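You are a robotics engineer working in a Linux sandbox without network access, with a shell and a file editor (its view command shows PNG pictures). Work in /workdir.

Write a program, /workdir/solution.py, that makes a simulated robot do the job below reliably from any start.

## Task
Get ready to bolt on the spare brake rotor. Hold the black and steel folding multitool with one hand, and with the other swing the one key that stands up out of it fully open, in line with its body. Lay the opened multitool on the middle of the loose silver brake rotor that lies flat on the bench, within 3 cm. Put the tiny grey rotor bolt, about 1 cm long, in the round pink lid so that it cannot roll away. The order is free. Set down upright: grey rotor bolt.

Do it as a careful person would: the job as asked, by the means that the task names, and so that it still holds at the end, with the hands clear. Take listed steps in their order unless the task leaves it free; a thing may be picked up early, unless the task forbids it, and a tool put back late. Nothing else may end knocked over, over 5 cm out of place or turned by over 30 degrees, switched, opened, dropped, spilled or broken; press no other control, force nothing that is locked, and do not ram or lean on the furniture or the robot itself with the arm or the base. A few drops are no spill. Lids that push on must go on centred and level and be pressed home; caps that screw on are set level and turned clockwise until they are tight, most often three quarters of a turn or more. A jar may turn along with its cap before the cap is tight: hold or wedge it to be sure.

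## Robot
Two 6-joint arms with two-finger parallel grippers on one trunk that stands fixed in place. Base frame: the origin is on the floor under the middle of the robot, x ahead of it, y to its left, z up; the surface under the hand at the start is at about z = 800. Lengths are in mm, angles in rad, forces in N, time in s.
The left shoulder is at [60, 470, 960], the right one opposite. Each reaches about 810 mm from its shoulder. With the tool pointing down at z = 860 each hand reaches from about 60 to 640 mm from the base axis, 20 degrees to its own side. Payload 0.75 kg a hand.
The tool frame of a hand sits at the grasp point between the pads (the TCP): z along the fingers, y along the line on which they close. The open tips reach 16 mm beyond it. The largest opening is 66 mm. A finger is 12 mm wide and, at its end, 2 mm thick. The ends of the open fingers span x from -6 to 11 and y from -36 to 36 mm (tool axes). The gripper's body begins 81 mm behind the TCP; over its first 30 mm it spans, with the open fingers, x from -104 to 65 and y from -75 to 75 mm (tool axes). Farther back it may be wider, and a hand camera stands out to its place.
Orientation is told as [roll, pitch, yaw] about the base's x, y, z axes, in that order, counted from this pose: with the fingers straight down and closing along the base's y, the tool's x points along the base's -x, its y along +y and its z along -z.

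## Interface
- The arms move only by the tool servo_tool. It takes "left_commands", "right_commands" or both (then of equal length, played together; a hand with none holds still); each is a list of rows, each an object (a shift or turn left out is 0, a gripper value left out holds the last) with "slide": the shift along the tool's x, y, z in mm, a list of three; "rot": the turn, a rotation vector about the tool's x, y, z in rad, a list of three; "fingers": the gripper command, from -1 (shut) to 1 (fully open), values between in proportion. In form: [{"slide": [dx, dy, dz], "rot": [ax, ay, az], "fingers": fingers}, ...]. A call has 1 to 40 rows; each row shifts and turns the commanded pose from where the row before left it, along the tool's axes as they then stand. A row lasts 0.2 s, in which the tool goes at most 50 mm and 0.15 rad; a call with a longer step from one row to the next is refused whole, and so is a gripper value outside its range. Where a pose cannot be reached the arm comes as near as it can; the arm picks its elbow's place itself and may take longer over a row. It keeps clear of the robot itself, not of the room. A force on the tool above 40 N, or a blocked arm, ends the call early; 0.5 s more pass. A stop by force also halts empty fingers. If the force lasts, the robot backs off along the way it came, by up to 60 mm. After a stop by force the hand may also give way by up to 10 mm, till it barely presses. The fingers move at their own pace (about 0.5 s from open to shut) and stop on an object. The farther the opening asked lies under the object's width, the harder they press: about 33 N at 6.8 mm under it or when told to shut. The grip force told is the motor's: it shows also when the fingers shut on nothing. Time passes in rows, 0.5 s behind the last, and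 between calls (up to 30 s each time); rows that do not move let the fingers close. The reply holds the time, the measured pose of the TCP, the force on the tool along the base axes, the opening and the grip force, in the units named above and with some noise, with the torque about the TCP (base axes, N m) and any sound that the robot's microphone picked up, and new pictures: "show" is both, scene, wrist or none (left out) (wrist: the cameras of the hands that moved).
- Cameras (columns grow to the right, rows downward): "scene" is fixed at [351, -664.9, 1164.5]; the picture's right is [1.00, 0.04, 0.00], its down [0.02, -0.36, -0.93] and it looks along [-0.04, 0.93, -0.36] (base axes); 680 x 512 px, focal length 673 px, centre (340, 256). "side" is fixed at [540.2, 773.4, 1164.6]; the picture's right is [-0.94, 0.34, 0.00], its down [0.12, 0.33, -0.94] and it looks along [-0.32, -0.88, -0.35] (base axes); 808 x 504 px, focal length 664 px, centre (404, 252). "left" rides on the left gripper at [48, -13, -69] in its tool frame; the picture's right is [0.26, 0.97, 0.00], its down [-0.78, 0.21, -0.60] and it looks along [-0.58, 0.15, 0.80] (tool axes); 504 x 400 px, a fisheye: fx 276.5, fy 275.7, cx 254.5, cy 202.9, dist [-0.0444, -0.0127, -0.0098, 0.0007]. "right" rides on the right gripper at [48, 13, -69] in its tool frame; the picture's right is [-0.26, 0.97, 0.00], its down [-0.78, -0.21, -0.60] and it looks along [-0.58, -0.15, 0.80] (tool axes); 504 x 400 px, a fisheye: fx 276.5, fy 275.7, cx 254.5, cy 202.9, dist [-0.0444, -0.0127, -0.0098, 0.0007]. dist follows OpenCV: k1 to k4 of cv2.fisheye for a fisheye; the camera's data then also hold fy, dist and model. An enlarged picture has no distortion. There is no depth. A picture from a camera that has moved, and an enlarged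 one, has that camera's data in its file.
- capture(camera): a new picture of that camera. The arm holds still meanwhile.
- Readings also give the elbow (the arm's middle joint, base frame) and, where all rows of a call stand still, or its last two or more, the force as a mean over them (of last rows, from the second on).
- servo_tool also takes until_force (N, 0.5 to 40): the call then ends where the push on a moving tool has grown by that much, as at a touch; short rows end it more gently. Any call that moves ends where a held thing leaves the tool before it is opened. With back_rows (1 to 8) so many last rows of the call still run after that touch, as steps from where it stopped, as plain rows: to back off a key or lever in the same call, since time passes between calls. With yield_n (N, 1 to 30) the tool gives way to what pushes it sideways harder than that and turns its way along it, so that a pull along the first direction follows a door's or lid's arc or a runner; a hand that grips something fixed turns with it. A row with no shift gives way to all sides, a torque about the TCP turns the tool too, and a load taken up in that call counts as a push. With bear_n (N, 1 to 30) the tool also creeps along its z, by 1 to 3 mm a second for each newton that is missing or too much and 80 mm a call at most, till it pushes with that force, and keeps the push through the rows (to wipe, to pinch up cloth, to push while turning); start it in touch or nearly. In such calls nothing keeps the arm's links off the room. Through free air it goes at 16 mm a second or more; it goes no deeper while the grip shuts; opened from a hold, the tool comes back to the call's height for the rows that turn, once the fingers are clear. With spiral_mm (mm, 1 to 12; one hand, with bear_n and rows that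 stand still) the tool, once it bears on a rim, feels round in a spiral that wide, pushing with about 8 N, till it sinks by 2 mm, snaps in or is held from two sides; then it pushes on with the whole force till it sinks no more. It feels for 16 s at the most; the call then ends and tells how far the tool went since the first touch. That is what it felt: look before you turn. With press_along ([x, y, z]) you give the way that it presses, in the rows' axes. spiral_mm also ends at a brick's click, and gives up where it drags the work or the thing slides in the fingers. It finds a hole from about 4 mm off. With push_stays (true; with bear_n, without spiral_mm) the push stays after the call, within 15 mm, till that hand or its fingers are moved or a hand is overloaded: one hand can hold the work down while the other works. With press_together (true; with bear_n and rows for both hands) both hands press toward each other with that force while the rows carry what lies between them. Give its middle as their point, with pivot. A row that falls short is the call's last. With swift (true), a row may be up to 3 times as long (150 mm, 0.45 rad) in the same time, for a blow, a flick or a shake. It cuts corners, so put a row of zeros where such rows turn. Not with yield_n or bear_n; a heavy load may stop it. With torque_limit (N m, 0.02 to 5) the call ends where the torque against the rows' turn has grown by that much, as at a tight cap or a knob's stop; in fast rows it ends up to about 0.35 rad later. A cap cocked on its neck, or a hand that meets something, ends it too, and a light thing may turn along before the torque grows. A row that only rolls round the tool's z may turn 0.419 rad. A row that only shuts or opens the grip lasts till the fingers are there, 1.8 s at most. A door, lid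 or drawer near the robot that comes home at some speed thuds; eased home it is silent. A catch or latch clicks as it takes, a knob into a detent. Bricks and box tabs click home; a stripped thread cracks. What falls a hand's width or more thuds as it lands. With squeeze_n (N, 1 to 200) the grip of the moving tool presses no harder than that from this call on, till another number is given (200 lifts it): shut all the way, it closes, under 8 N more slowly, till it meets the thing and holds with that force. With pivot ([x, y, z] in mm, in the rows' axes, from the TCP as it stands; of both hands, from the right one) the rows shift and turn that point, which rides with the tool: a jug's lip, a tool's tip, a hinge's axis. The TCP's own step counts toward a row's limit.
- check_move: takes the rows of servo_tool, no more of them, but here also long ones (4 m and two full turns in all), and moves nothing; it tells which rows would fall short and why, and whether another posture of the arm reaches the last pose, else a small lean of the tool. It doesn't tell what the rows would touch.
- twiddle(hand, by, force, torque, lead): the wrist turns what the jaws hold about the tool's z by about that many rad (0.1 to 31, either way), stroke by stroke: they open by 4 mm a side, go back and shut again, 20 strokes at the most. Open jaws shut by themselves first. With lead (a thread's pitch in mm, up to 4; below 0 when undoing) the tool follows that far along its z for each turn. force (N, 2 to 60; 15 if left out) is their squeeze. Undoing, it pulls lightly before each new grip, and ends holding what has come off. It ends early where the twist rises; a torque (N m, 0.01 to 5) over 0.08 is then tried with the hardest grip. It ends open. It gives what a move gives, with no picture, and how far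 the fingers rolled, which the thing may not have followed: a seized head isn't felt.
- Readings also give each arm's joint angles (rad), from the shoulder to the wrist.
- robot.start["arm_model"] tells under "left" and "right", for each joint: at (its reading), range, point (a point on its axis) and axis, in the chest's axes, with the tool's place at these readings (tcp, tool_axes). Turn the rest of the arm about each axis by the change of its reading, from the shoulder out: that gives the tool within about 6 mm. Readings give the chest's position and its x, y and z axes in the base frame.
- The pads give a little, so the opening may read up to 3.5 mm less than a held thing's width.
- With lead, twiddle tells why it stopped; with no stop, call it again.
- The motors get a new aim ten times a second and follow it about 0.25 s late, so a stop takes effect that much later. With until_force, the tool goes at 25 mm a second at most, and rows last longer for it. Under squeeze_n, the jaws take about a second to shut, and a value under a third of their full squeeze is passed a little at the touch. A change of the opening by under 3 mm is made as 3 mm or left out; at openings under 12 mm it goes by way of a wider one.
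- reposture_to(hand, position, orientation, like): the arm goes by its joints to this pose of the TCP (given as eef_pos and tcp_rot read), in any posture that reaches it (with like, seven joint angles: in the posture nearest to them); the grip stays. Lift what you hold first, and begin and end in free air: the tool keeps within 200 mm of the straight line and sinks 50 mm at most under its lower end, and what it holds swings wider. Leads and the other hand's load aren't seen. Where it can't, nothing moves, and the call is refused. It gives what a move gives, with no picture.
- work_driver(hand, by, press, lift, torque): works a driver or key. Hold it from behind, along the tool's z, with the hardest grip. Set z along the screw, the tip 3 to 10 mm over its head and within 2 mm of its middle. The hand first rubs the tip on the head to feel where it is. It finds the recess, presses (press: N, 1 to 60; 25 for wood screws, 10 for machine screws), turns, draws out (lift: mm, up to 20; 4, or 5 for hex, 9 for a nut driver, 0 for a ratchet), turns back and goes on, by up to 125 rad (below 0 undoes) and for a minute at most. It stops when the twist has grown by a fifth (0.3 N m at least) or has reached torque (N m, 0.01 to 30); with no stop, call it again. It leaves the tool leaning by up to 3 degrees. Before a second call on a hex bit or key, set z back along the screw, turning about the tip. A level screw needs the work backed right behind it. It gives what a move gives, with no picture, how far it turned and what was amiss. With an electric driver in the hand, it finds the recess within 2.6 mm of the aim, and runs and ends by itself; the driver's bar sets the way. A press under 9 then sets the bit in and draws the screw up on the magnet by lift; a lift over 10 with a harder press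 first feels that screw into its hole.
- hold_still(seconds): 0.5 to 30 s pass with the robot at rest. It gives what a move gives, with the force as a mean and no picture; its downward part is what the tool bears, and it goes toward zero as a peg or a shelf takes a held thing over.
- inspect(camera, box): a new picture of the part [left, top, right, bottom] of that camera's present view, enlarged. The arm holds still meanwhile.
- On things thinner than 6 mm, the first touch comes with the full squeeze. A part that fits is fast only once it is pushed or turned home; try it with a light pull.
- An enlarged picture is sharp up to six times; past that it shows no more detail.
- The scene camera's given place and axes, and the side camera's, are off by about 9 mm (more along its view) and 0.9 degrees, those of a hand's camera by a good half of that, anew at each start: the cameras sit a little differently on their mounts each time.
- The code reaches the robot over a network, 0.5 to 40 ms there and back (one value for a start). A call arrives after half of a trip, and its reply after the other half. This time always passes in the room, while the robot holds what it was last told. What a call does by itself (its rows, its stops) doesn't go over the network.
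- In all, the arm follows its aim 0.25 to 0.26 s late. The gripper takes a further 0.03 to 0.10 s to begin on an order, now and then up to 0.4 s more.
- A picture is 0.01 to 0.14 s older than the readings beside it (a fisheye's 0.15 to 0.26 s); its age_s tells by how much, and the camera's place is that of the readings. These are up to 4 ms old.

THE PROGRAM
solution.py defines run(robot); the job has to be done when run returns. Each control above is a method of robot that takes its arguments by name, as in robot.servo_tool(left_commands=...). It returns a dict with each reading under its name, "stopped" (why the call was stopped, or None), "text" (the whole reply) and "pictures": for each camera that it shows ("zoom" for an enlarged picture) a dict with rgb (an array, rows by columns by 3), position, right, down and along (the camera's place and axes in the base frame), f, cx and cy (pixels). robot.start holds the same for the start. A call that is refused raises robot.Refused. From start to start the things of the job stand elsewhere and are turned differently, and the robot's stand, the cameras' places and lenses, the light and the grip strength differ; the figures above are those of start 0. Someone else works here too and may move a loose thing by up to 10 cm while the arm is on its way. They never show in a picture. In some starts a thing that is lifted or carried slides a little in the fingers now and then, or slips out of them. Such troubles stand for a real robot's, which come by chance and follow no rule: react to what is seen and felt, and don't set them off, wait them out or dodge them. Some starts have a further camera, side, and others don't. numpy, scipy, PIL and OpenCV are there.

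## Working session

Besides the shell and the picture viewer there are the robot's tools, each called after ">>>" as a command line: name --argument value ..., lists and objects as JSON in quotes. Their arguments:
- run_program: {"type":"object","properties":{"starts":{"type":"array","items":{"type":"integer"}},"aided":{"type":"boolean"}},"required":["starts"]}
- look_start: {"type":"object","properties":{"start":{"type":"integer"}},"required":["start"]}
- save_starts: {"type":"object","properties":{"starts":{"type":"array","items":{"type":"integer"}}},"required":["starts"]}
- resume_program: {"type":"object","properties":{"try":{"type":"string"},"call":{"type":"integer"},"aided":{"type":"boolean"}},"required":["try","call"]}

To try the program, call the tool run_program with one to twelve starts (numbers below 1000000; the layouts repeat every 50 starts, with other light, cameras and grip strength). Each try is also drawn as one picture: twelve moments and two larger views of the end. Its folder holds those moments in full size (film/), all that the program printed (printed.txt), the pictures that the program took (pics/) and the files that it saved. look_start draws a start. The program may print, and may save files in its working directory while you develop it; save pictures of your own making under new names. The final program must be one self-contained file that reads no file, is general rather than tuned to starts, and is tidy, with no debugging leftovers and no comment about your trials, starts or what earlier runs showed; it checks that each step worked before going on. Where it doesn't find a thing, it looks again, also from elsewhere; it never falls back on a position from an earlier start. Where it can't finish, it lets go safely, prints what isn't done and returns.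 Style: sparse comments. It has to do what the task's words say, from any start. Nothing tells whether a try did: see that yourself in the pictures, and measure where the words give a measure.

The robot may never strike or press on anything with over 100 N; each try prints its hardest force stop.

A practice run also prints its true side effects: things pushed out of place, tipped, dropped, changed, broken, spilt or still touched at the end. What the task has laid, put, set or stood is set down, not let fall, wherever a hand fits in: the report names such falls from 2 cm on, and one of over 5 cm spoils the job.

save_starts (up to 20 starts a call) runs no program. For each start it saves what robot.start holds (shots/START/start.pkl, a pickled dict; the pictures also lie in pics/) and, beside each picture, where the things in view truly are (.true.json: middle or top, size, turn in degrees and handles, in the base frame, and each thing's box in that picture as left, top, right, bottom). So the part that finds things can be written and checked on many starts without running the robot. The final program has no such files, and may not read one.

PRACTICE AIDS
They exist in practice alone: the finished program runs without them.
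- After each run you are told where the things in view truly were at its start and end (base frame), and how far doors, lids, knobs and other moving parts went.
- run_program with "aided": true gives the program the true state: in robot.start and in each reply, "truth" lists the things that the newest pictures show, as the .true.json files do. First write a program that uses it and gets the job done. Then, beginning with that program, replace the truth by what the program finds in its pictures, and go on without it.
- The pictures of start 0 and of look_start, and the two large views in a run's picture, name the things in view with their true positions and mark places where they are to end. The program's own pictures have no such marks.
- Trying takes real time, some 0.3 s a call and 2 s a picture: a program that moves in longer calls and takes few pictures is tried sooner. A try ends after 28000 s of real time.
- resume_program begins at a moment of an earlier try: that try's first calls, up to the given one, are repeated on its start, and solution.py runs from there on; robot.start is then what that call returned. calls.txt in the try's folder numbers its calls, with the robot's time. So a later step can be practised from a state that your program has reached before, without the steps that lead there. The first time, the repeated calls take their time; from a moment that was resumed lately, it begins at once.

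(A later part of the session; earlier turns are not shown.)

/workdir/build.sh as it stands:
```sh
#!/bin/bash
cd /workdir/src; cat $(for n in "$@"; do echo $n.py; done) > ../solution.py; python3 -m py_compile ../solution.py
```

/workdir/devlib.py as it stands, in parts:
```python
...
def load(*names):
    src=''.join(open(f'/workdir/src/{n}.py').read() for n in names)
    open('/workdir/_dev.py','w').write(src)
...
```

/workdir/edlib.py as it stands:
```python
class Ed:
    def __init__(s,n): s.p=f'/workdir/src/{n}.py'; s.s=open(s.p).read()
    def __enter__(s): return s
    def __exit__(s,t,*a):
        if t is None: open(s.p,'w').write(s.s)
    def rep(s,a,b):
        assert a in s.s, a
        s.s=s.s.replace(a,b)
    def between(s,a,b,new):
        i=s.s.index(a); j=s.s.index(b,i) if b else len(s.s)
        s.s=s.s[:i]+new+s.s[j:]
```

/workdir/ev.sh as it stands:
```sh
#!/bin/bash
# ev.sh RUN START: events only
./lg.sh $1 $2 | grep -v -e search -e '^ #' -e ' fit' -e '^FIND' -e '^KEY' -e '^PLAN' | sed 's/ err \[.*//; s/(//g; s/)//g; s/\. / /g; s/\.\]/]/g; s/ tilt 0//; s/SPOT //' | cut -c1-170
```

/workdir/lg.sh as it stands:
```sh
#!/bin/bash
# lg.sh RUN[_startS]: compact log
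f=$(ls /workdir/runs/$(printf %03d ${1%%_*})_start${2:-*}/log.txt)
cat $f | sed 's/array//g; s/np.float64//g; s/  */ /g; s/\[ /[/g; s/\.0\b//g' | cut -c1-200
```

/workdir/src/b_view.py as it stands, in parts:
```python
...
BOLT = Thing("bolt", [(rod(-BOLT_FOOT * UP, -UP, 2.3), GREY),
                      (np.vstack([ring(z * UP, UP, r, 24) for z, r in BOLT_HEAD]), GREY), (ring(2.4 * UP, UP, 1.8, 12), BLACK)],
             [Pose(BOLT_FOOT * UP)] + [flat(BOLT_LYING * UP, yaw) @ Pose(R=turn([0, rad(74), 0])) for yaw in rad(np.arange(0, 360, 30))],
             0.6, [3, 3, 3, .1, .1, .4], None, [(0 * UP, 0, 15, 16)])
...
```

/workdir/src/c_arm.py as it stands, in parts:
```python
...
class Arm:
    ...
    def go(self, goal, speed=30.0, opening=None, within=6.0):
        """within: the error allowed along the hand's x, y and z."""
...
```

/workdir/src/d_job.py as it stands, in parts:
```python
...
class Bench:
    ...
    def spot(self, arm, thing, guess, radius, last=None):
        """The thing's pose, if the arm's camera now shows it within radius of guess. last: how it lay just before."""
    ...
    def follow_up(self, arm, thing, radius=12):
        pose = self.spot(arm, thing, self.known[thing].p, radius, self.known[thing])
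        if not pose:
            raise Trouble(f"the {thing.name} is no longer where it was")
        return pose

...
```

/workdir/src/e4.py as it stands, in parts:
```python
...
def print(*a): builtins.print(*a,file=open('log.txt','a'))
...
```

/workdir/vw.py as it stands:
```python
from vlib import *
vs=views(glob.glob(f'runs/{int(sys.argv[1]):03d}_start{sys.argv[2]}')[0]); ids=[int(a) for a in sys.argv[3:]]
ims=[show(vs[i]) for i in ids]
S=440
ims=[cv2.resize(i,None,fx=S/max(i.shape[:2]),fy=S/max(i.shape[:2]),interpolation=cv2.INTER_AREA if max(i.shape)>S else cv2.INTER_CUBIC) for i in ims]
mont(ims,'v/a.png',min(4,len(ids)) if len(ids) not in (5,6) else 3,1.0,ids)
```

>>> resume_program --try "029_start40" --call 33 --aided true

```text
start 40: the program ran to its end; ended at 419 s after 270 calls; force stops 0; side effects: spare bolt tipped; picture: runs/033_start40/film.png
truly, at the start (base frame, mm): folding multitool middle [572.0, 18.0, 807.0], turned -90.0 degrees; star key middle [580.0, -8.0, 821.0], turned to 70.0 degrees (shut 0.0, open 180.0); slotted brake rotor middle [407.0, 257.0, 801.0], turned 130.0 degrees; spare bolt middle [597.0, -89.0, 805.0], turned 166.0 degrees; pink lid top [405.0, -30.0, 802.0], turned 8.0 degrees; pink tub lid middle [405.0, -30.0, 806.0], turned 8.0 degrees; four millimetre key middle [564.0, 33.0, 807.0], turned to -0.0 degrees (shut 0.0, open 180.0); three millimetre key middle [559.0, -1.0, 807.0], turned to -0.0 degrees (shut 0.0, open 180.0); five millimetre key middle [575.0, 31.0, 807.0], turned to -0.0 degrees (shut 0.0, open 180.0); cross-head key middle [569.0, 0.0, 807.0], turned to -0.0 degrees (shut 0.0, open 180.0); thinnest hex key middle [585.0, 40.0, 807.0], turned to -0.0 degrees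 (shut 0.0, open 180.0)
truly, at the end (base frame, mm): folding multitool middle [572.0, 18.0, 807.0], turned -90.0 degrees; star key middle [580.0, -8.0, 821.0], turned to 70.0 degrees (shut 0.0, open 180.0); slotted brake rotor middle [407.0, 257.0, 801.0], turned 130.0 degrees; spare bolt middle [692.0, -74.0, 803.0], turned 131.0 degrees; pink lid top [405.0, -30.0, 802.0], turned 8.0 degrees; cross-head key middle [569.0, 0.0, 807.0], turned to -0.0 degrees (shut 0.0, open 180.0); three millimetre key middle [559.0, -1.0, 807.0], turned to -0.0 degrees (shut 0.0, open 180.0); thinnest hex key middle [585.0, 40.0, 807.0], turned to -0.0 degrees (shut 0.0, open 180.0); five millimetre key middle [575.0, 31.0, 807.0], turned to -0.0 degrees (shut 0.0, open 180.0); four millimetre key middle [564.0, 33.0, 807.0], turned to -0.0 degrees (shut 0.0, open 180.0); cable adjuster middle [869.0, -201.0, 804.0], turned 132.0 degrees; pink tub lid middle [405.0, -30.0, 806.0], turned 8.0 degrees; combination pliers middle [811.0, -357.0, 805.0], turned -173.0 degrees; pliers handle middle [808.0, -375.0, 805.0], turned to 0.0 degrees (shut 0.0, open 32.0); pink rag middle [674.0, -424.0, 816.0], its own corners [[675.0, -273.0, 803.0], [653.0, -524.0, 803.0], [656.0, -567.0, 806.0], [787.0, -358.0, 808.0]], 38% lying open; headset ring middle [851.0, -421.0, 802.0], turned -90.0 degrees
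truly, parts that move: star key turns from 0 (shut) to 180 (open) degrees: 70 at the start, 70 to 70 on the way, 70 at the end; four millimetre key turns from 0 (shut) to 180 (open) degrees: -0 at the start, -0 to -0 on the way, -0 at the end; three millimetre key turns from 0 (shut) to 180 (open) degrees: -0 at the start, -0 to -0 on the way, -0 at the end; five millimetre key turns from 0 (shut) to 180 (open) degrees: -0 at the start, -0 to -0 on the way, -0 at the end; cross-head key turns from 0 (shut) to 180 (open) degrees: -0 at the start, -0 to -0 on the way, -0 at the end; thinnest hex key turns from 0 (shut) to 180 (open) degrees: -0 at the start, -0 to -0 on the way, -0 at the end; pliers handle turns from 0 (shut) to 32 (open) degrees: 0 at the start, 0 to 0 on the way, 0 at the end
gave up
```

```bash
cd /workdir; ./lg.sh 33 40 | grep -v search | sed -n 14,110p | cut -c1-180
```

```text
 #11 r t81 n19 at [439.8 -122.9 936.9] err [-1. -0.2 -0.2] F [-2 -1 -1] w 66
 fit v4 pink lid 1.00 by [0.2 -9. 7.3] to [410.6 -35.2 800.3] yaw 0 tilt 1.8 []
 SPOT right pink lid (([410.3, -34.5, 800. ]), 0, 0) true [405, -30, 806] yaw 8 tilt 0 err [-0. 0.2 -2.3 -0.2 1.8] [0. 0. -0.5] lag [-4 2 0 45 -16 0]
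FIND #12 t81 right pink lid
 #13 r t85 n19 at [353. -105.6 966.6] err [0.2 0.1 0. ] F [0 1 -2] w 66
 fit v5 pink lid 0.99 by [-3.7 -3.6 4.2] to [409.6 -35.1 800.2] yaw -0 tilt 1.3 []
 SPOT right pink lid (([409.7, -34.8, 800. ]), 0, 0) true [405, -30, 806] yaw 8 tilt 0 err [0. 0.3 -2.2 -0.3 1.9] [0. 0. -0.7] lag [-4 2 0 45 -16 -1]
FIND #14 t85 right bolt
 #15 r t89 n15 at [600.1 -131.1 955.9] err [1.3 0.4 0.2] F [2 1 0] w 66
 fit v7 bolt 0.62 by [-0.7 -0.5 -0.5] to [700.3 -82.3 804.2] yaw 5 tilt 74.6 []
 SPOT right bolt (([699.9, -82.6, 804.7]), 6, 74) true [692, -74, 803] yaw 131 tilt 74 err [0. 0.3 -2.2 -0.3 1.9] [0. 0. -0.7] lag [-4 2 -1 45 -18 -1]
PLAN_BOLT #17 t89 right [699.9 -82.6 804.7]
 -> plan_bolt [0.62, 0.89]
 #18 r t91 n7 at [638.5 -126.5 887.5] err [2.8 -0.1 0.9] F [-8 -4 -2] w 26
 #19 r t93 n5 at [653.4 -115.9 870.7] err [0.4 -0.2 0.7] F [-3 -2 -2] w 26
 fit v9 bolt 0.68 by [-0.6 -0.4 0.2] to [698.6 -83.5 804.9] yaw 4 tilt 74.5 []
 SPOT right bolt (([698.9, -83.4, 804.7]), 5, 74) true [692, -74, 803] yaw 131 tilt 74 err [0. 0.3 -2.2 -0.3 1.9] [0. 0. -0.7] lag [-4 2 0 45 -17 -4]
PLAN_BOLT #21 t93 right [698.9 -83.4 804.7]
 -> plan_bolt [0.36, 0.89]
 #22 r t95 n5 at [640.6 -126.2 890.4] err [-0.8 -0.9 0.2] F [-2 -1 -2] w 26
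 #23 r t98 n15 at [603.8 -119.4 890.5] err [-0.8 -0.6 0.1] F [-4 -5 -2] w 26
 #24 r t101 n9 at [665. -96.1 836.3] err [0.2 -0.1 -0.3] F [-1 0 -1] w 26
 fit v11 bolt 0.63 by [0.2 0.4 -0.7] to [697.9 -83. 804. ] yaw 6 tilt 75.2 []
 SPOT right bolt (([696. , -83.4, 804.7]), 4, 74) true [692, -74, 803] yaw 131 tilt 74 err [0. 0.3 -2.2 -0.3 1.9] [0. 0. -0.7] lag [-3 2 0 46 -18 -1]
 #27 r t103 n7 at [685.4 -88.9 816.6] err [0.2 -1.4 1. ] F [13 9 -2] w 26
 fit v13 bolt 0.54 by [1.5 0.7 -1. ] to [699.3 -82.8 803.7] yaw 8 tilt 75.5 []
 SPOT right bolt (([695.2, -83.5, 804.7]), 4, 74) true [692, -74, 803] yaw 131 tilt 74 err [0. 0.3 -2.2 -0.3 1.9] [0. 0. -0.7] lag [-2 2 1 46 -17 -1]
FEEL_FLOOR #29 t103 [699.2 -82. 803.8] 800
 #30 r t105 n7 at [699.7 -82. 810.3] err [-0.8 -0.2 0. ] F [13 10 -3] w 26
 #31 r t106 n3 at [699.4 -83.1 804.9] err [1.6 -1.1 1. ] F [2 2 -2] w 26
 #32 r t107 n3 at [698.5 -81.5 804.5] err [0.9 0.7 0.2] F [-10 -6 -1] w 26
 #33 r t108 n3 at [698.6 -81.2 804.8] err [-0.6 1. -0.8] F [-9 -7 -1] w 26
 #34 r t110 n3 at [699.5 -81.2 803.9] err [-1.6 0.6 -0.5] F [-12 -8 0] w 26
 #35 r t111 n3 at [699.6 -81.4 803.9] err [-2.8 0.5 -1.5] F [-14 -12 2] w 26
 #36 r t112 n3 at [699.9 -81. 803.8] err [-4.2 0.8 -2.1] F [-15 -11 1] w 26
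 fit v15 bolt 0.39 by [4.5 0.5 -0.8] to [691.9 -83.6 803.9] yaw -4 tilt 81 []
 fit v16 bolt 0.32 by [-0.6 -0.2 -1.3] to [695.8 -83.1 803.4] yaw -159 tilt 69.3 []
 SPOT right bolt None true [692, -74, 803] yaw 131 tilt 74 err [0. 0.3 -2.2 -0.3 1.9] [0. 0. -0.7] lag [-2 2 2 46 -15 -1]
TROUBLE the bolt is no longer where it was
RECOVER #39 t112
 #40 r t114 n4 at [700. -80.6 804.1] err [-4.5 1. -2.1] F [5 5 -2] w 36.9
 #41 r t117 n11 at [600.1 -118.3 889.7] err [-0.2 0.1 0.6] F [6 7 -3] w 36.9
 #42 r t122 n24 at [279.6 -408.9 1000.5] err [0.4 -0. -0.5] F [4 1 1] w 66
 #44 l t125 n4 at [278.9 409.6 1001.5] err F [1 0 1] w 66
BOLT_STEP #45 t125
FIND #45 t125 right pink lid
 #46 r t130 n18 at [389.3 -124.9 965.9] err [1.5 -0.1 0.1] F [-6 -6 -6] w 66
 fit v17 pink lid 1.00 by [-2.4 -3.9 3.8] to [410.2 -35.7 799.8] yaw 0 tilt 1.5 []
 SPOT right pink lid (([410.1, -35.3, 800. ]), 0, 0) true [405, -30, 806] yaw 8 tilt 0 err [0. 0.2 -2.2 -0.3 2. ] [0. 0. -0.8] lag [-2 3 1 45 -17 0]
FIND #47 t130 right bolt
 #48 r t133 n14 at [604.5 -139.6 957.1] err [-0.7 -0.8 0.2] F [2 0 0] w 66
 fit v19 bolt 0.66 by [-0.2 0.2 -0.1] to [699.8 -82.1 804.6] yaw 6 tilt 74.2 []
 SPOT right bolt (([699.7, -82.2, 804.7]), 6, 74) true [692, -74, 803] yaw 131 tilt 74 err [0. 0.2 -2.2 -0.3 2. ] [0. 0. -0.8] lag [-2 3 2 45 -15 0]
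PLAN_BOLT #50 t133 right [699.7 -82.2 804.7]
 -> plan_bolt [0.62, 0.89]
 #51 r t136 n7 at [639.8 -125.1 888.3] err [0.9 0.2 1.5] F [-4 -2 -3] w 26
 #52 r t137 n5 at [652.9 -114.1 873. ] err [-1.4 1.4 -0.7] F [15 9 0] w 26
 fit v21 bolt 0.64 by [-0.8 -1.7 -0.2] to [698.9 -82.6 804.5] yaw 7 tilt 74.8 []
 SPOT right bolt (([698.6, -82.8, 804.7]), 6, 74) true [692, -74, 803] yaw 131 tilt 74 err [0. 0.2 -2.2 -0.3 2. ] [0. 0. -0.8] lag [-2 2 3 45 -15 1]
PLAN_BOLT #54 t137 right [698.6 -82.8 804.7]
 -> plan_bolt [0.36, 0.89]
 #55 r t139 n5 at [639.9 -123.2 887.7] err [1.9 0.2 1.4] F [1 1 -3] w 26
 #56 r t142 n15 at [603.6 -118.8 889.4] err [0.1 -0.3 0.8] F [3 0 -2] w 26
 #57 r t145 n9 at [664.5 -95.4 837. ] err [-0.3 0.2 -0.9] F [-4 -4 -2] w 26
 fit v23 bolt 0.63 by [1.3 0.1 -0.7] to [697. -82.7 804. ] yaw 6 tilt 76.2 []
 SPOT right bolt (([695.2, -83.1, 804.7]), 4, 74) true [692, -74, 803] yaw 131 tilt 74 err [0. 0.2 -2.2 -0.3 2. ] [0. 0. -0.8] lag [-2 3 2 48 -16 2]
 #60 r t147 n7 at [684. -88.1 816.8] err [0.3 -0.7 0.6] F [7 7 -2] w 26
 fit v25 bolt 0.53 by [3.5 0.4 -1.5] to [698.1 -82.7 803.2] yaw 3 tilt 75.5 []
 SPOT right bolt (([692.5, -83.7, 804.7]), 3, 74) true [692, -74, 803] yaw 131 tilt 74 err [0. 0.2 -2.2 -0.3 2. ] [0. 0. -0.8] lag [-2 3 3 48 -15 2]
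FEEL_FLOOR #62 t147 [696.4 -82.2 803.8] 800
 #63 r t149 n7 at [697.3 -81.5 811.1] err [-1.6 0.4 -0. ] F [9 9 -1] w 26
 #64 r t150 n3 at [697.5 -82.4 810.7] err [-1.3 -0.6 0.1] F [5 3 -1] w 26
 #65 r t152 n3 at [697.2 -82.7 809.6] err [-2.5 -0.7 -1.4] F [-17 -14 2] w 26
 #66 r t153 n3 at [696.7 -83.4 805. ] err [0.3 -1.2 0.1] F [11 6 -2] w 26
 #67 r t154 n3 at [696.7 -82.5 805.1] err [-1.1 -0.3 -0.7] F [-12 -9 0] w 26
 #68 r t155 n3 at [697.1 -82.8 803.4] err [-1.1 -0.8 -0.4] F [-10 -7 0] w 26
 #69 r t156 n3 at [697.2 -82.3 803.4] err [-2.5 -0.4 -1.1] F [4 4 -2] w 26
 #70 r t157 n3 at [697.3 -82.2 803.6] err [-3.9 -0.3 -2.1] F [5 4 -2] w 26
 fit v27 bolt 0.32 by [4.8 0.9 -0.6] to [689.4 -83.9 804.1] yaw -1 tilt 79.7 []
 fit v28 bolt 0.36 by [0.3 -0.1 -1.3] to [694.5 -83.2 803.4] yaw -161 tilt 74.6 []
 SPOT right bolt None true [692, -74, 803] yaw 131 tilt 74 err [0. 0.2 -2.2 -0.3 2. ] [0. 0. -0.6] lag [-2 3 4 49 -12 4]
TROUBLE the bolt is no longer where it was
RECOVER #73 t157
 #74 r t160 n4 at [696.9 -82.2 804. ] err [-3.9 -0.2 -2.6] F [-17 -14 2] w 36.9
 #75 r t163 n11 at [596.8 -120.7 889.1] err [1.1 -1. 0.1] F [2 1 -3] w 36.9
 #76 r t169 n24 at [278.5 -409. 1001.3] err [1.5 -0.1 -1.3] F [1 0 0] w 66
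 #78 l t171 n4 at [279. 410. 1002.2] err F [0 -1 -1] w 66
BOLT_STEP #79 t172
FIND #79 t172 right pink lid
 #80 r t176 n19 at [330.6 -81.5 966.5] err [0.9 -1.2 -0.2] F [1 -1 0] w 66
 fit v29 pink lid 1.00 by [-6.1 -2.5 4.4] to [409.9 -34.8 800.4] yaw -0 tilt 1 []
 SPOT right pink lid (([410.2, -34.7, 800. ]), 0, 0) true [405, -30, 806] yaw 8 tilt 0 err [0. 0.3 -2.2 -0.3 2. ] [0. 0. -0.9] lag [-2 4 3 43 -14 1]
FIND #81 t176 right bolt
 #82 r t180 n16 at [589.9 -117.9 955.4] err [1.5 -0.1 0.6] F [-2 -2 -1] w 66
 fit v31 bolt 0.73 by [-0.4 0.8 -0.1] to [699.2 -81.7 804.6] yaw 3 tilt 74.7 []
 SPOT right bolt (([699.1, -81.8, 804.7]), 4, 74) true [692, -74, 803] yaw 131 tilt 74 err [0. 0.3 -2.2 -0.3 2. ] [0. 0. -0.9] lag [-2 4 2 43 -16 1]
PLAN_BOLT #84 t180 right [699.1 -81.8 804.7]
```

```bash
cd /workdir; python3 vw.py 33 40 11 13 14 15 16 27 >/dev/null; ls v/a.png
```

```text
v/a.png
```

View /workdir/v/a.png

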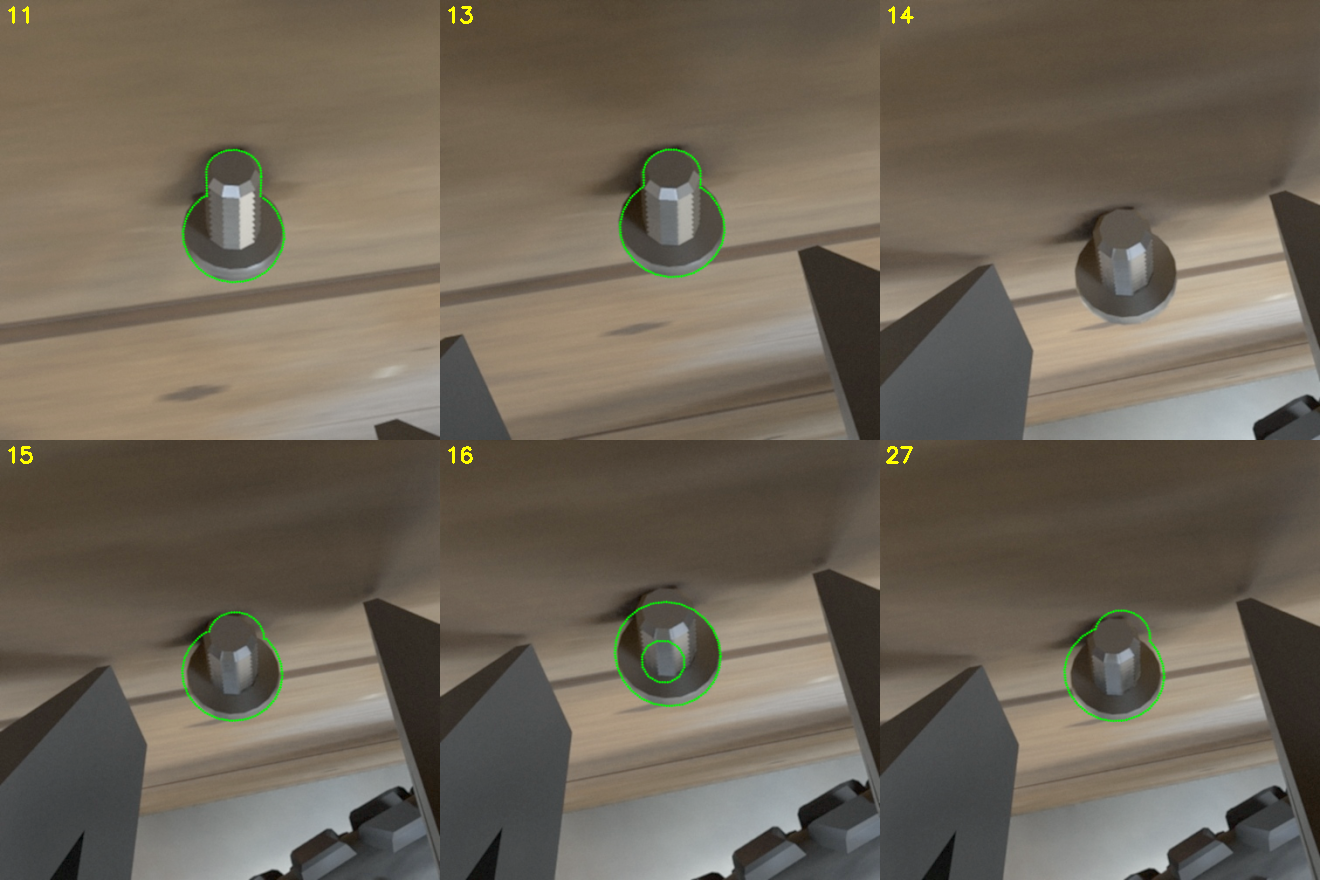

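```bash
cd /workdir; ./lg.sh 33 40 | grep -B5 "bolt None" | grep -v "^ #" | cut -c1-150 | head -60; cat t37.py | head -50
```

```text
 search v14 bolt r8 0.0s [0.38, 0, 0, 0]
 search v14 bolt r8 0.0s [0.33]
 fit v15 bolt 0.39 by [4.5 0.5 -0.8] to [691.9 -83.6 803.9] yaw -4 tilt 81 []
 fit v16 bolt 0.32 by [-0.6 -0.2 -1.3] to [695.8 -83.1 803.4] yaw -159 tilt 69.3 []
 SPOT right bolt None true [692, -74, 803] yaw 131 tilt 74 err [0. 0.3 -2.2 -0.3 1.9] [0. 0. -0.7] lag [-2 2 2 46 -15 -1]
--
 search v26 bolt r8 0.0s [0.38, 0, 0, 0]
 search v26 bolt r8 0.0s [0.33]
 fit v27 bolt 0.32 by [4.8 0.9 -0.6] to [689.4 -83.9 804.1] yaw -1 tilt 79.7 []
 fit v28 bolt 0.36 by [0.3 -0.1 -1.3] to [694.5 -83.2 803.4] yaw -161 tilt 74.6 []
 SPOT right bolt None true [692, -74, 803] yaw 131 tilt 74 err [0. 0.2 -2.2 -0.3 2. ] [0. 0. -0.6] lag [-2 3 4 49 -12 4]
--
 search v38 bolt r8 0.1s [0.13, 0, 0, 0]
 search v38 bolt r8 0.0s [0.18]
 fit v39 bolt 0.45 by [0.1 0.3 -2. ] to [702.8 -81.7 802.7] yaw 7 tilt 77.6 []
 SPOT right bolt None true [692, -74, 803] yaw 131 tilt 74 err [0. 0.3 -2.2 -0.3 2. ] [0. 0. -0.8] lag [-3 3 4 48 -12 2]
--
 search v49 bolt r8 0.0s [0.12, 0, 0, 0]
 search v49 bolt r8 0.0s [0.16]
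 fit v50 bolt 0.15 by [0.1 -0. 0.8] to [703.4 -81.5 805.5] yaw 12 tilt 72.2 []
 SPOT right bolt None true [692, -74, 803] yaw 131 tilt 74 err [0.1 0.3 -2.2 -0.4 2. ] [0. 0. -1.] lag [-3 2 5 47 -10 -1]
--
 search v60 bolt r8 0.0s [0.39, 0, 0, 0]
 search v60 bolt r8 0.0s [0.35]
 fit v61 bolt 0.31 by [3.9 0.7 -0.7] to [688.9 -83.6 804. ] yaw -7 tilt 80.5 []
 fit v62 bolt 0.35 by [0.9 0.2 -1.2] to [693.7 -82.9 803.5] yaw -166 tilt 73.2 []
 SPOT right bolt None true [692, -74, 803] yaw 131 tilt 74 err [0. 0.3 -2.2 -0.4 2.1] [0. 0. -0.6] lag [-1 3 4 50 -12 3]
--
 search v72 bolt r8 0.0s [0.12, 0, 0, 0]
 search v72 bolt r8 0.0s [0.18]
 fit v73 bolt 0.16 by [-0. 0.6 0.6] to [702.7 -80.3 805.3] yaw 21 tilt 74.7 []
 SPOT right bolt None true [692, -74, 803] yaw 131 tilt 74 err [0.1 0.4 -2.2 -0.4 2.1] [0. 0. -1.] lag [-3 3 3 46 -14 -2]
--
 search v83 bolt r8 0.0s [0.13, 0, 0, 0]
 search v83 bolt r8 0.0s [0.19]
 fit v84 bolt 0.43 by [0.4 0.1 -2. ] to [702.5 -81.9 802.7] yaw 5 tilt 77.5 []
 SPOT right bolt None true [692, -74, 803] yaw 131 tilt 74 err [0.1 0.4 -2.2 -0.4 2.1] [0. 0. -0.8] lag [-3 2 5 47 -10 2]
--
 search v94 bolt r8 0.0s [0.15, 0, 0, 0]
 search v94 bolt r8 0.0s [0.2]
 fit v95 bolt 0.49 by [1.4 0.6 -1.7] to [701.5 -82.3 803. ] yaw 2 tilt 73.8 []
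 SPOT right bolt None true [692, -74, 803] yaw 131 tilt 74 err [0. 0.4 -2.2 -0.4 2.1] [0. 0. -0.6] lag [-3 1 2 47 -16 1]
from vlib import *
from _dev import *
C=pickle.load(open('inlid.pkl','rb'))
base=M.TONES[PINK].copy(); print(base-M.TONES[GREY])
Vs=[V(d) for _,_,d in C]
for step in ([.1,-.2,1.02],[.4,-.15,.7],[.5,-.15,.55],[.6,-.15,.45],[.5,-.1,.4],[.4,-.1,.4],[.7,-.1,.3],[.4,-.1,.3]):
    M.TONES[PINK]=M.TONES[GREY]+step; o=[]
    for (run,i,d),v in zip(C,Vs):
        rest=Pose(*d['fits'][-1][1]); c=np.append(rest.p[:2],802)
        f=search(v,BOLT.parts,BOLT.rests,c,4,.6,v.fingers,1,PINK)[0]
        p,s=fit(v,BOLT.parts,f[1],BOLT.freedom,v.scale(rest.p)*1.6,v.fingers,PINK)
        o.append((rest.tilt>1,f[0],s,(f[1].tilt>1)==(rest.tilt>1),p.p[2]-rest.p[2],np.degrees(bearing(p.R[:,2])) if run=='029_start35' and i>53 else np.nan))
    o=np.array(o,float); L=o[:,0]>0
    print(step,'lying score',np.percentile(o[L,1],[0,10,50]).round(2),'share',np.percentile(o[L,2],[0,10,50]).round(2),'standing',np.percentile(o[~L,1],[0,10,50]).round(2),np.percentile(o[~L,2],[0,10,50]).round(2),'wrong',(o[:,3]==0).sum(),'yaw35 %.0f +- %.1f'%(np.nanmean(o[:,5]),np.nanstd(o[:,5])),'dz %.2f'%np.abs(o[L,4]).mean())
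```

```bash
cd /workdir; python3 - <<'E'
from edlib import Ed
with Ed('d_job') as e:
    e.rep("""        bolt = bench.follow_up(arm, BOLT, 8)
        arm.go(bolt_grip""","""        bolt = bench.spot(arm, BOLT, bolt.p, 8, bolt) or bolt  # the hand's shadow may hide it by now
        arm.go(bolt_grip""")
E
./build.sh a_geom b_view c_arm d_job z_spy
```

```text
(no output)
```

>>> resume_program --try "029_start40" --call 33 --aided true

```text
start 40: the program ran to its end; ended at 463 s after 305 calls; force stops 1, the hardest at 40 N; side effects: spare bolt tipped; picture: runs/034_start40/film.png
truly, at the start (base frame, mm): folding multitool middle [572.0, 18.0, 807.0], turned -90.0 degrees; star key middle [580.0, -8.0, 821.0], turned to 70.0 degrees (shut 0.0, open 180.0); slotted brake rotor middle [407.0, 257.0, 801.0], turned 130.0 degrees; spare bolt middle [597.0, -89.0, 805.0], turned 166.0 degrees; pink lid top [405.0, -30.0, 802.0], turned 8.0 degrees; pink tub lid middle [405.0, -30.0, 806.0], turned 8.0 degrees; four millimetre key middle [564.0, 33.0, 807.0], turned to -0.0 degrees (shut 0.0, open 180.0); three millimetre key middle [559.0, -1.0, 807.0], turned to -0.0 degrees (shut 0.0, open 180.0); five millimetre key middle [575.0, 31.0, 807.0], turned to -0.0 degrees (shut 0.0, open 180.0); cross-head key middle [569.0, 0.0, 807.0], turned to -0.0 degrees (shut 0.0, open 180.0); thinnest hex key middle [585.0, 40.0, 807.0], turned to -0.0 degrees (shut 0.0, open 180.0)
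truly, at the end (base frame, mm): folding multitool middle [572.0, 18.0, 807.0], turned -90.0 degrees; star key middle [580.0, -8.0, 821.0], turned to 70.0 degrees (shut 0.0, open 180.0); slotted brake rotor middle [407.0, 257.0, 801.0], turned 130.0 degrees; spare bolt middle [695.0, -63.0, 803.0], turned 110.0 degrees; pink lid top [405.0, -30.0, 802.0], turned 8.0 degrees; cross-head key middle [569.0, 0.0, 807.0], turned to -0.0 degrees (shut 0.0, open 180.0); three millimetre key middle [559.0, -1.0, 807.0], turned to -0.0 degrees (shut 0.0, open 180.0); thinnest hex key middle [585.0, 40.0, 807.0], turned to -0.0 degrees (shut 0.0, open 180.0); five millimetre key middle [575.0, 31.0, 807.0], turned to -0.0 degrees (shut 0.0, open 180.0); four millimetre key middle [564.0, 33.0, 807.0], turned to -0.0 degrees (shut 0.0, open 180.0); cable adjuster middle [869.0, -201.0, 804.0], turned 132.0 degrees; pink tub lid middle [405.0, -30.0, 806.0], turned 8.0 degrees; combination pliers middle [811.0, -357.0, 805.0], turned -173.0 degrees; pliers handle middle [808.0, -375.0, 805.0], turned to 0.0 degrees (shut 0.0, open 32.0); pink rag middle [674.0, -424.0, 816.0], its own corners [[675.0, -273.0, 803.0], [653.0, -524.0, 803.0], [656.0, -567.0, 806.0], [787.0, -358.0, 808.0]], 38% lying open; headset ring middle [851.0, -421.0, 802.0], turned -90.0 degrees
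truly, parts that move: star key turns from 0 (shut) to 180 (open) degrees: 70 at the start, 70 to 70 on the way, 70 at the end; four millimetre key turns from 0 (shut) to 180 (open) degrees: -0 at the start, -0 to -0 on the way, -0 at the end; three millimetre key turns from 0 (shut) to 180 (open) degrees: -0 at the start, -0 to -0 on the way, -0 at the end; five millimetre key turns from 0 (shut) to 180 (open) degrees: -0 at the start, -0 to -0 on the way, -0 at the end; cross-head key turns from 0 (shut) to 180 (open) degrees: -0 at the start, -0 to -0 on the way, -0 at the end; thinnest hex key turns from 0 (shut) to 180 (open) degrees: -0 at the start, -0 to -0 on the way, -0 at the end; pliers handle turns from 0 (shut) to 32 (open) degrees: 0 at the start, 0 to 0 on the way, 0 at the end
gave up
```

```bash
cd /workdir; ./ev.sh 34 40 | sed -n 8,110p
```

```text
 right bolt [699.4, -82.4, 804.7], 5, 74 true [692, -74, 803] yaw 131 tilt 74
 -> plan_bolt [0.61, 0.89]
 right bolt [698.4, -83.1, 804.7], 6, 74 true [692, -74, 803] yaw 131 tilt 74
 -> plan_bolt [0.37, 0.89]
 right bolt [695.2, -83.6, 804.7], 5, 74 true [692, -74, 803] yaw 131 tilt 74
 right bolt [693.1, -83.9, 804.7], 4, 74 true [692, -74, 803] yaw 131 tilt 74
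FEEL_FLOOR #29 t103 [697.1 -82.4 803.8] 800
 right bolt None true [692, -74, 803] yaw 131 tilt 74
TAKE #44 t118 right bolt [693.1 -83.9 804.7] 
TROUBLE the fingers did not get the bolt
RECOVER #45 t121
BOLT_STEP #51 t135
 right pink lid [410.3, -34.7, 800 ], 0, 0 true [405, -30, 806] yaw 8
 right bolt [699.9, -82.4, 804.7], 21, 74 true [693, -75, 803] yaw 146 tilt 74
 -> plan_bolt [0.63, 0.89]
 right bolt [699.3, -83.2, 804.7], 19, 74 true [693, -75, 803] yaw 146 tilt 74
 -> plan_bolt [0.59, 0.89]
 right bolt [697.5, -84.4, 804.7], 19, 74 true [693, -75, 803] yaw 146 tilt 74
 right bolt [694.2, -85.9, 804.7], 19, 74 true [693, -75, 803] yaw 146 tilt 74
FEEL_FLOOR #68 t154 [697.7 -83.5 803.8] 800
 right bolt None true [693, -75, 803] yaw 146 tilt 74
TAKE #81 t167 right bolt [694.2 -85.9 804.7] 
TROUBLE the fingers did not get the bolt
RECOVER #82 t170
BOLT_STEP #88 t182
 right pink lid [410.4, -35.2, 800 ], 0, 0 true [405, -30, 806] yaw 8
 right bolt [699.8, -80.7, 804.7], 30, 74 true [694, -74, 803] yaw 157 tilt 74
 -> plan_bolt [0.52, 0.89]
 right bolt [699.4, -81.6, 804.7], 30, 74 true [694, -74, 803] yaw 157 tilt 74
 -> plan_bolt [0.52, 0.89]
 right bolt [697.5, -82.8, 804.7], 30, 74 true [694, -74, 803] yaw 157 tilt 74
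 right bolt [692.9, -84.1, 804.7], 28, 74 true [694, -74, 803] yaw 157 tilt 74
FEEL_FLOOR #105 t202 [696.6 -82 803.8] 800
 right bolt None true [694, -74, 803] yaw 157 tilt 74
TAKE #120 t218 right bolt [692.9 -84.1 804.7] 
TROUBLE the fingers did not get the bolt
RECOVER #121 t220
BOLT_STEP #127 t233
 right pink lid [409.5, -34.9, 800 ], 0, 0 true [405, -30, 806] yaw 8
 right bolt [700.4, -80.4, 804.7], 29, 74 true [694, -74, 803] yaw 155 tilt 74
 -> plan_bolt [0.5, 0.89]
 right bolt [700 , -81.1, 804.7], 28, 74 true [694, -74, 803] yaw 155 tilt 74
 -> plan_bolt [0.49, 0.89]
 right bolt [697.7, -82.3, 804.7], 28, 74 true [694, -74, 803] yaw 155 tilt 74
 right bolt [691.5, -84.5, 804.7], 25, 74 true [694, -74, 803] yaw 155 tilt 74
FEEL_FLOOR #144 t252 [695.3 -82.5 803.8] 800
 right bolt [689.7, -84.3, 804.7], 26, 74 true [694, -74, 803] yaw 155 tilt 74
TAKE #157 t266 right bolt [689.7 -84.3 804.7] 
TROUBLE the fingers did not get the bolt
RECOVER #158 t268
BOLT_STEP #164 t282
 right pink lid [410.5, -34.7, 800 ], 0, 0 true [405, -30, 806] yaw 8
 right bolt [700.3, -80.6, 804.7], 29, 74 true [694, -74, 803] yaw 155 tilt 74
 -> plan_bolt [0.51, 0.89]
 right bolt [699.4, -81.1, 804.7], 28, 74 true [694, -74, 803] yaw 155 tilt 74
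 -> plan_bolt [0.49, 0.89]
 right bolt [697.9, -82.4, 804.7], 28, 74 true [694, -74, 803] yaw 155 tilt 74
 right bolt [694.5, -83.3, 804.7], 26, 74 true [694, -74, 803] yaw 155 tilt 74
FEEL_FLOOR #181 t301 [698.2 -81.3 803.8] 800
 right bolt None true [694, -74, 803] yaw 155 tilt 74
TAKE #190 t310 right bolt [694.5 -83.3 804.7] 
MOVED spare bolt [692, -74, 803] [694, -72, 804] 74
TROUBLE the fingers did not get the bolt
RECOVER #191 t312
BOLT_STEP #197 t325
 right pink lid [410 , -34.9, 800 ], 0, 0 true [405, -30, 806] yaw 8
 right bolt [701.5, -78.6, 804.7], 28, 74 true [694, -72, 803] yaw 155 tilt 74
 -> plan_bolt [0.5, 0.89]
 right bolt [700.2, -80 , 804.7], 28, 74 true [694, -72, 803] yaw 155 tilt 74
 -> plan_bolt [0.49, 0.89]
 right bolt [696.7, -81.2, 804.7], 27, 74 true [694, -72, 803] yaw 155 tilt 74
 right bolt [694.4, -81.7, 804.7], 26, 74 true [694, -72, 803] yaw 155 tilt 74
FEEL_FLOOR #214 t346 [698.1 -79.7 803.8] 800
 right bolt [691.4, -82.6, 804.7], 27, 74 true [694, -72, 803] yaw 155 tilt 74
TAKE #225 t358 right bolt [691.4 -82.6 804.7] 
MOVED spare bolt [694, -72, 804] [695, -63, 803] 74
TROUBLE the fingers did not get the bolt
RECOVER #226 t360
BOLT_STEP #232 t373
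 right pink lid [409.7, -35.2, 800 ], 0, 0 true [405, -30, 806] yaw 8
 right bolt [702.5, -70.2, 804.7], 14, 74 true [695, -63, 803] yaw 110 tilt 74
 -> plan_bolt [0.51, 0.89]
 right bolt [701.7, -71.4, 804.7], 13, 74 true [695, -63, 803] yaw 110 tilt 74
 -> plan_bolt [0.5, 0.89]
 right bolt [699.1, -72.4, 804.7], 13, 74 true [695, -63, 803] yaw 110 tilt 74
 right bolt [696.4, -73.4, 804.7], 11, 74 true [695, -63, 803] yaw 110 tilt 74
FEEL_FLOOR #250 t396 [700.1 -71.4 803.8] 800
 right bolt None true [695, -63, 803] yaw 110 tilt 74
 TEXT ['stopped in row 4 right hand: the force on the tool passed its limit at 40 N the readings are from after the stop; the commanded pose is now the measured one']
TROUBLE the right arm stopped in row 4 right hand: the force on the tool passed its limit at 40 N the readings are from after the stop; the commanded pose is now the meas
RECOVER #261 t408
BOLT_STEP #269 t424
 right pink lid [410.1, -34.3, 800 ], 0, 0 true [405, -30, 806] yaw 8
 right bolt [703 , -70.2, 804.7], 14, 74 true [695, -63, 803] yaw 110 tilt 74
 -> plan_bolt [0.5, 0.89]
 right bolt [702.1, -70.8, 804.7], 13, 74 true [695, -63, 803] yaw 110 tilt 74
 -> plan_bolt [0.5, 0.89]
 right bolt [698.5, -72.2, 804.7], 13, 74 true [695, -63, 803] yaw 110 tilt 74
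 right bolt [695.3, -73.5, 804.7], 13, 74 true [695, -63, 803] yaw 110 tilt 74
FEEL_FLOOR #286 t444 [699.1 -71.5 803.8] 800
 right bolt [691.5, -74.3, 804.7], 13, 74 true [695, -63, 803] yaw 110 tilt 74
TAKE #301 t461 right bolt [691.5 -74.3 804.7] 
TROUBLE the fingers did not get the bolt
```

```bash
cd /workdir; python3 - <<'E'
import pickle,numpy as np
np.set_printoptions(precision=3,suppress=True,linewidth=200)
calls,moves=pickle.load(open('runs/034_start40/moves.pkl','rb'))
for m in moves:
    if 26<m['n']<46 or 67<m['n']<82: print(m['n'],m['kind'],'q',m['q'],'j2',m['j'][1],'aim',m['aims'][-1][[1,2,4]],'F',m['F'],'M',m['M'])
E
./lg.sh 34 40 | grep -A22 "FEEL_FLOOR #29"
```

```text
27 go q [ 0.603  0.337  0.693 -0.489  0.389  0.617] j2 1.038 aim [0.367 0.677 0.387] F [4.3, 4.2, -1.2] M [-0.12, 0.24, -0.16]
30 go q [ 0.599  0.244  0.525 -0.401  0.448  0.516] j2 1.129 aim [0.276 0.518 0.445] F [12.3, 9.6, -2.0] M [-0.25, 0.23, -0.09]
31 push q [ 0.598  0.245  0.54  -0.405  0.436  0.521] j2 1.131 aim [0.271 0.518 0.441] F [-13.2, -10.2, -0.2] M [0.28, -0.16, 0.1]
32 push q [ 0.597  0.238  0.527 -0.395  0.445  0.509] j2 1.136 aim [0.268 0.517 0.438] F [1.5, 0.2, -0.5] M [-0.15, 0.14, -0.07]
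33 push q [ 0.597  0.235  0.53  -0.405  0.438  0.521] j2 1.14 aim [0.266 0.517 0.436] F [6.3, 4.2, -2.9] M [0.08, 0.07, -0.02]
34 push q [ 0.597  0.234  0.526 -0.404  0.439  0.518] j2 1.141 aim [0.263 0.516 0.434] F [2.4, 3.6, -1.5] M [-0.12, 0.13, -0.06]
35 push q [ 0.598  0.234  0.531 -0.417  0.432  0.536] j2 1.141 aim [0.26  0.516 0.432] F [-15.5, -12.2, -0.6] M [0.18, -0.28, 0.14]
36 push q [ 0.598  0.23   0.523 -0.409  0.431  0.526] j2 1.143 aim [0.257 0.515 0.43 ] F [11.6, 8.5, -0.6] M [-0.05, 0.07, -0.04]
40 go q [ 0.597  0.248  0.554 -0.416  0.426  0.534] j2 1.126 aim [0.275 0.532 0.431] F [-9.5, -9.6, -0.7] M [0.11, 0.01, 0.02]
41 None q [ 0.597  0.25   0.549 -0.417  0.428  0.535] j2 1.126 aim [0.274 0.529 0.433] F [-15.2, -13.2, 0.4] M [0.26, -0.19, 0.14]
42 trim q [ 0.598  0.248  0.546 -0.41   0.429  0.529] j2 1.126 aim [0.274 0.531 0.431] F [10.1, 7.2, -2.8] M [0.15, -0.05, 0.03]
43 trim q [ 0.597  0.248  0.543 -0.405  0.436  0.519] j2 1.127 aim [0.274 0.531 0.431] F [-7.8, -7.6, 0.3] M [0.04, 0.01, 0.04]
44 trim q [ 0.598  0.243  0.542 -0.409  0.43   0.527] j2 1.131 aim [0.272 0.53  0.431] F [5.5, 3.7, -2.3] M [0.24, -0.24, 0.13]
45 None q [ 0.597  0.243  0.542 -0.413  0.431  0.527] j2 1.131 aim [0.272 0.53  0.431] F [4.9, 3.6, -0.8] M [-0.05, -0.16, 0.05]
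69 go q [ 0.53   0.262  0.565  0.159  0.386 -0.187] j2 1.112 aim [0.298 0.561 0.379] F [0.1, -1.8, -2.1] M [0.18, -0.16, -0.06]
70 push q [ 0.533  0.262  0.575  0.155  0.374 -0.183] j2 1.112 aim [0.293 0.56  0.375] F [-13.2, -7.0, -1.5] M [0.15, -0.28, -0.02]
71 push q [ 0.532  0.256  0.563  0.168  0.375 -0.195] j2 1.119 aim [0.29  0.56  0.372] F [11.8, 6.8, -3.7] M [0.17, -0.18, -0.05]
72 push q [ 0.532  0.257  0.57   0.165  0.369 -0.19 ] j2 1.119 aim [0.287 0.559 0.37 ] F [7.5, 5.8, -2.9] M [0.08, -0.34, -0.09]
73 push q [ 0.532  0.254  0.569  0.175  0.367 -0.2  ] j2 1.122 aim [0.284 0.559 0.368] F [-13.1, -6.0, -0.5] M [0.22, -0.34, -0.08]
74 push q [ 0.532  0.253  0.569  0.167  0.362 -0.194] j2 1.122 aim [0.281 0.558 0.365] F [4.1, 0.3, -0.9] M [0.12, -0.04, -0.02]
75 push q [ 0.531  0.253  0.569  0.174  0.36  -0.197] j2 1.122 aim [0.279 0.558 0.363] F [-13.4, -7.8, 0.7] M [0.27, -0.28, -0.07]
78 go q [ 0.532  0.263  0.584  0.159  0.365 -0.185] j2 1.112 aim [0.296 0.574 0.364] F [13.3, 6.8, -1.8] M [-0.2, 0.38, 0.07]
79 None q [ 0.532  0.263  0.584  0.157  0.365 -0.185] j2 1.112 aim [0.296 0.574 0.364] F [7.3, 3.0, -2.4] M [-0.05, 0.31, 0.02]
80 None q [ 0.532  0.264  0.587  0.158  0.362 -0.186] j2 1.112 aim [0.296 0.575 0.363] F [6.3, 2.6, -1.7] M [-0.05, 0.29, 0.04]
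81 None q [ 0.532  0.264  0.587  0.158  0.362 -0.186] j2 1.11 aim [0.296 0.575 0.363] F [6.8, 2.8, -2.9] M [-0.05, 0.25, 0.03]
FEEL_FLOOR #29 t103 [697.1 -82.4 803.8] 800
 #30 r t105 n7 at [697.4 -81.8 810.1] err [-0.6 0.4 0.2] F [12 10 -2] w 26
 #31 r t106 n3 at [696.3 -82.4 806.8] err [0.5 0.2 -0.6] F [-13 -10 0] w 26
 #32 r t107 n3 at [697. -82.7 805.7] err [-0.2 -0.3 -0.4] F [2 0 0] w 26
 #33 r t108 n3 at [697.3 -83. 803.7] err [0.1 -0.7 0.1] F [6 4 -3] w 26
 #34 r t110 n3 at [697.4 -82.7 803.7] err [-1.2 -0.4 -0.7] F [2 4 -2] w 26
 #35 r t111 n3 at [697.5 -82.4 803.5] err [-2.4 -0.2 -1.4] F [-16 -12 -1] w 26
 #36 r t112 n3 at [698. -81. 803.9] err [-4.5 0.9 -1.9] F [12 8 -1] w 26
 search v14 bolt r8 0.0s [0.36, 0, 0, 0]
 search v14 bolt r8 0.0s [0.32]
 fit v15 bolt 0.32 by [4.1 0.2 -0.7] to [689.4 -84.2 804. ] yaw 2 tilt 80.3 []
 fit v16 bolt 0.33 by [0.6 -0.1 -1.4] to [694.9 -83.4 803.3] yaw -166 tilt 72.6 []
 SPOT right bolt None true [692, -74, 803] yaw 131 tilt 74 err [0.1 0.3 -2.2 -0.2 1.9] [0. 0. -0.8] lag [-3 3 1 46 -19 -2]
 #40 r t114 n4 at [695.6 -83.9 804.3] err [0.7 -0.9 -0.2] F [-10 -10 -1] w 26
 #41 r t115 n2 at [696.8 -83.5 807.5] err [-2.5 -1. -1.2] F [-15 -13 0] w 26
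 #42 r t116 n3 at [696.6 -82.4 807.6] err [-2.7 0.1 -1.2] F [10 7 -3] w 26
 #43 r t117 n3 at [696.4 -83.1 807.3] err [-2.2 -0.4 -1.3] F [-8 -8 0] w 26
 #44 r t118 n3 at [696.5 -82.6 805. ] err [-0.5 -0. 0.4] F [6 4 -2] w 26
TAKE #44 t118 right bolt [693.1 -83.9 804.7] 
 #45 r t121 n7 at [696.7 -83.1 805.3] err [-0.8 -0.6 0.2] F [5 4 -1] w 3.4
TROUBLE the fingers did not get the bolt
RECOVER #45 t121
 #46 r t124 n4 at [697.7 -83.8 806.1] err [-1.8 -1.6 0.2] F [2 1 1] w 19.2
```

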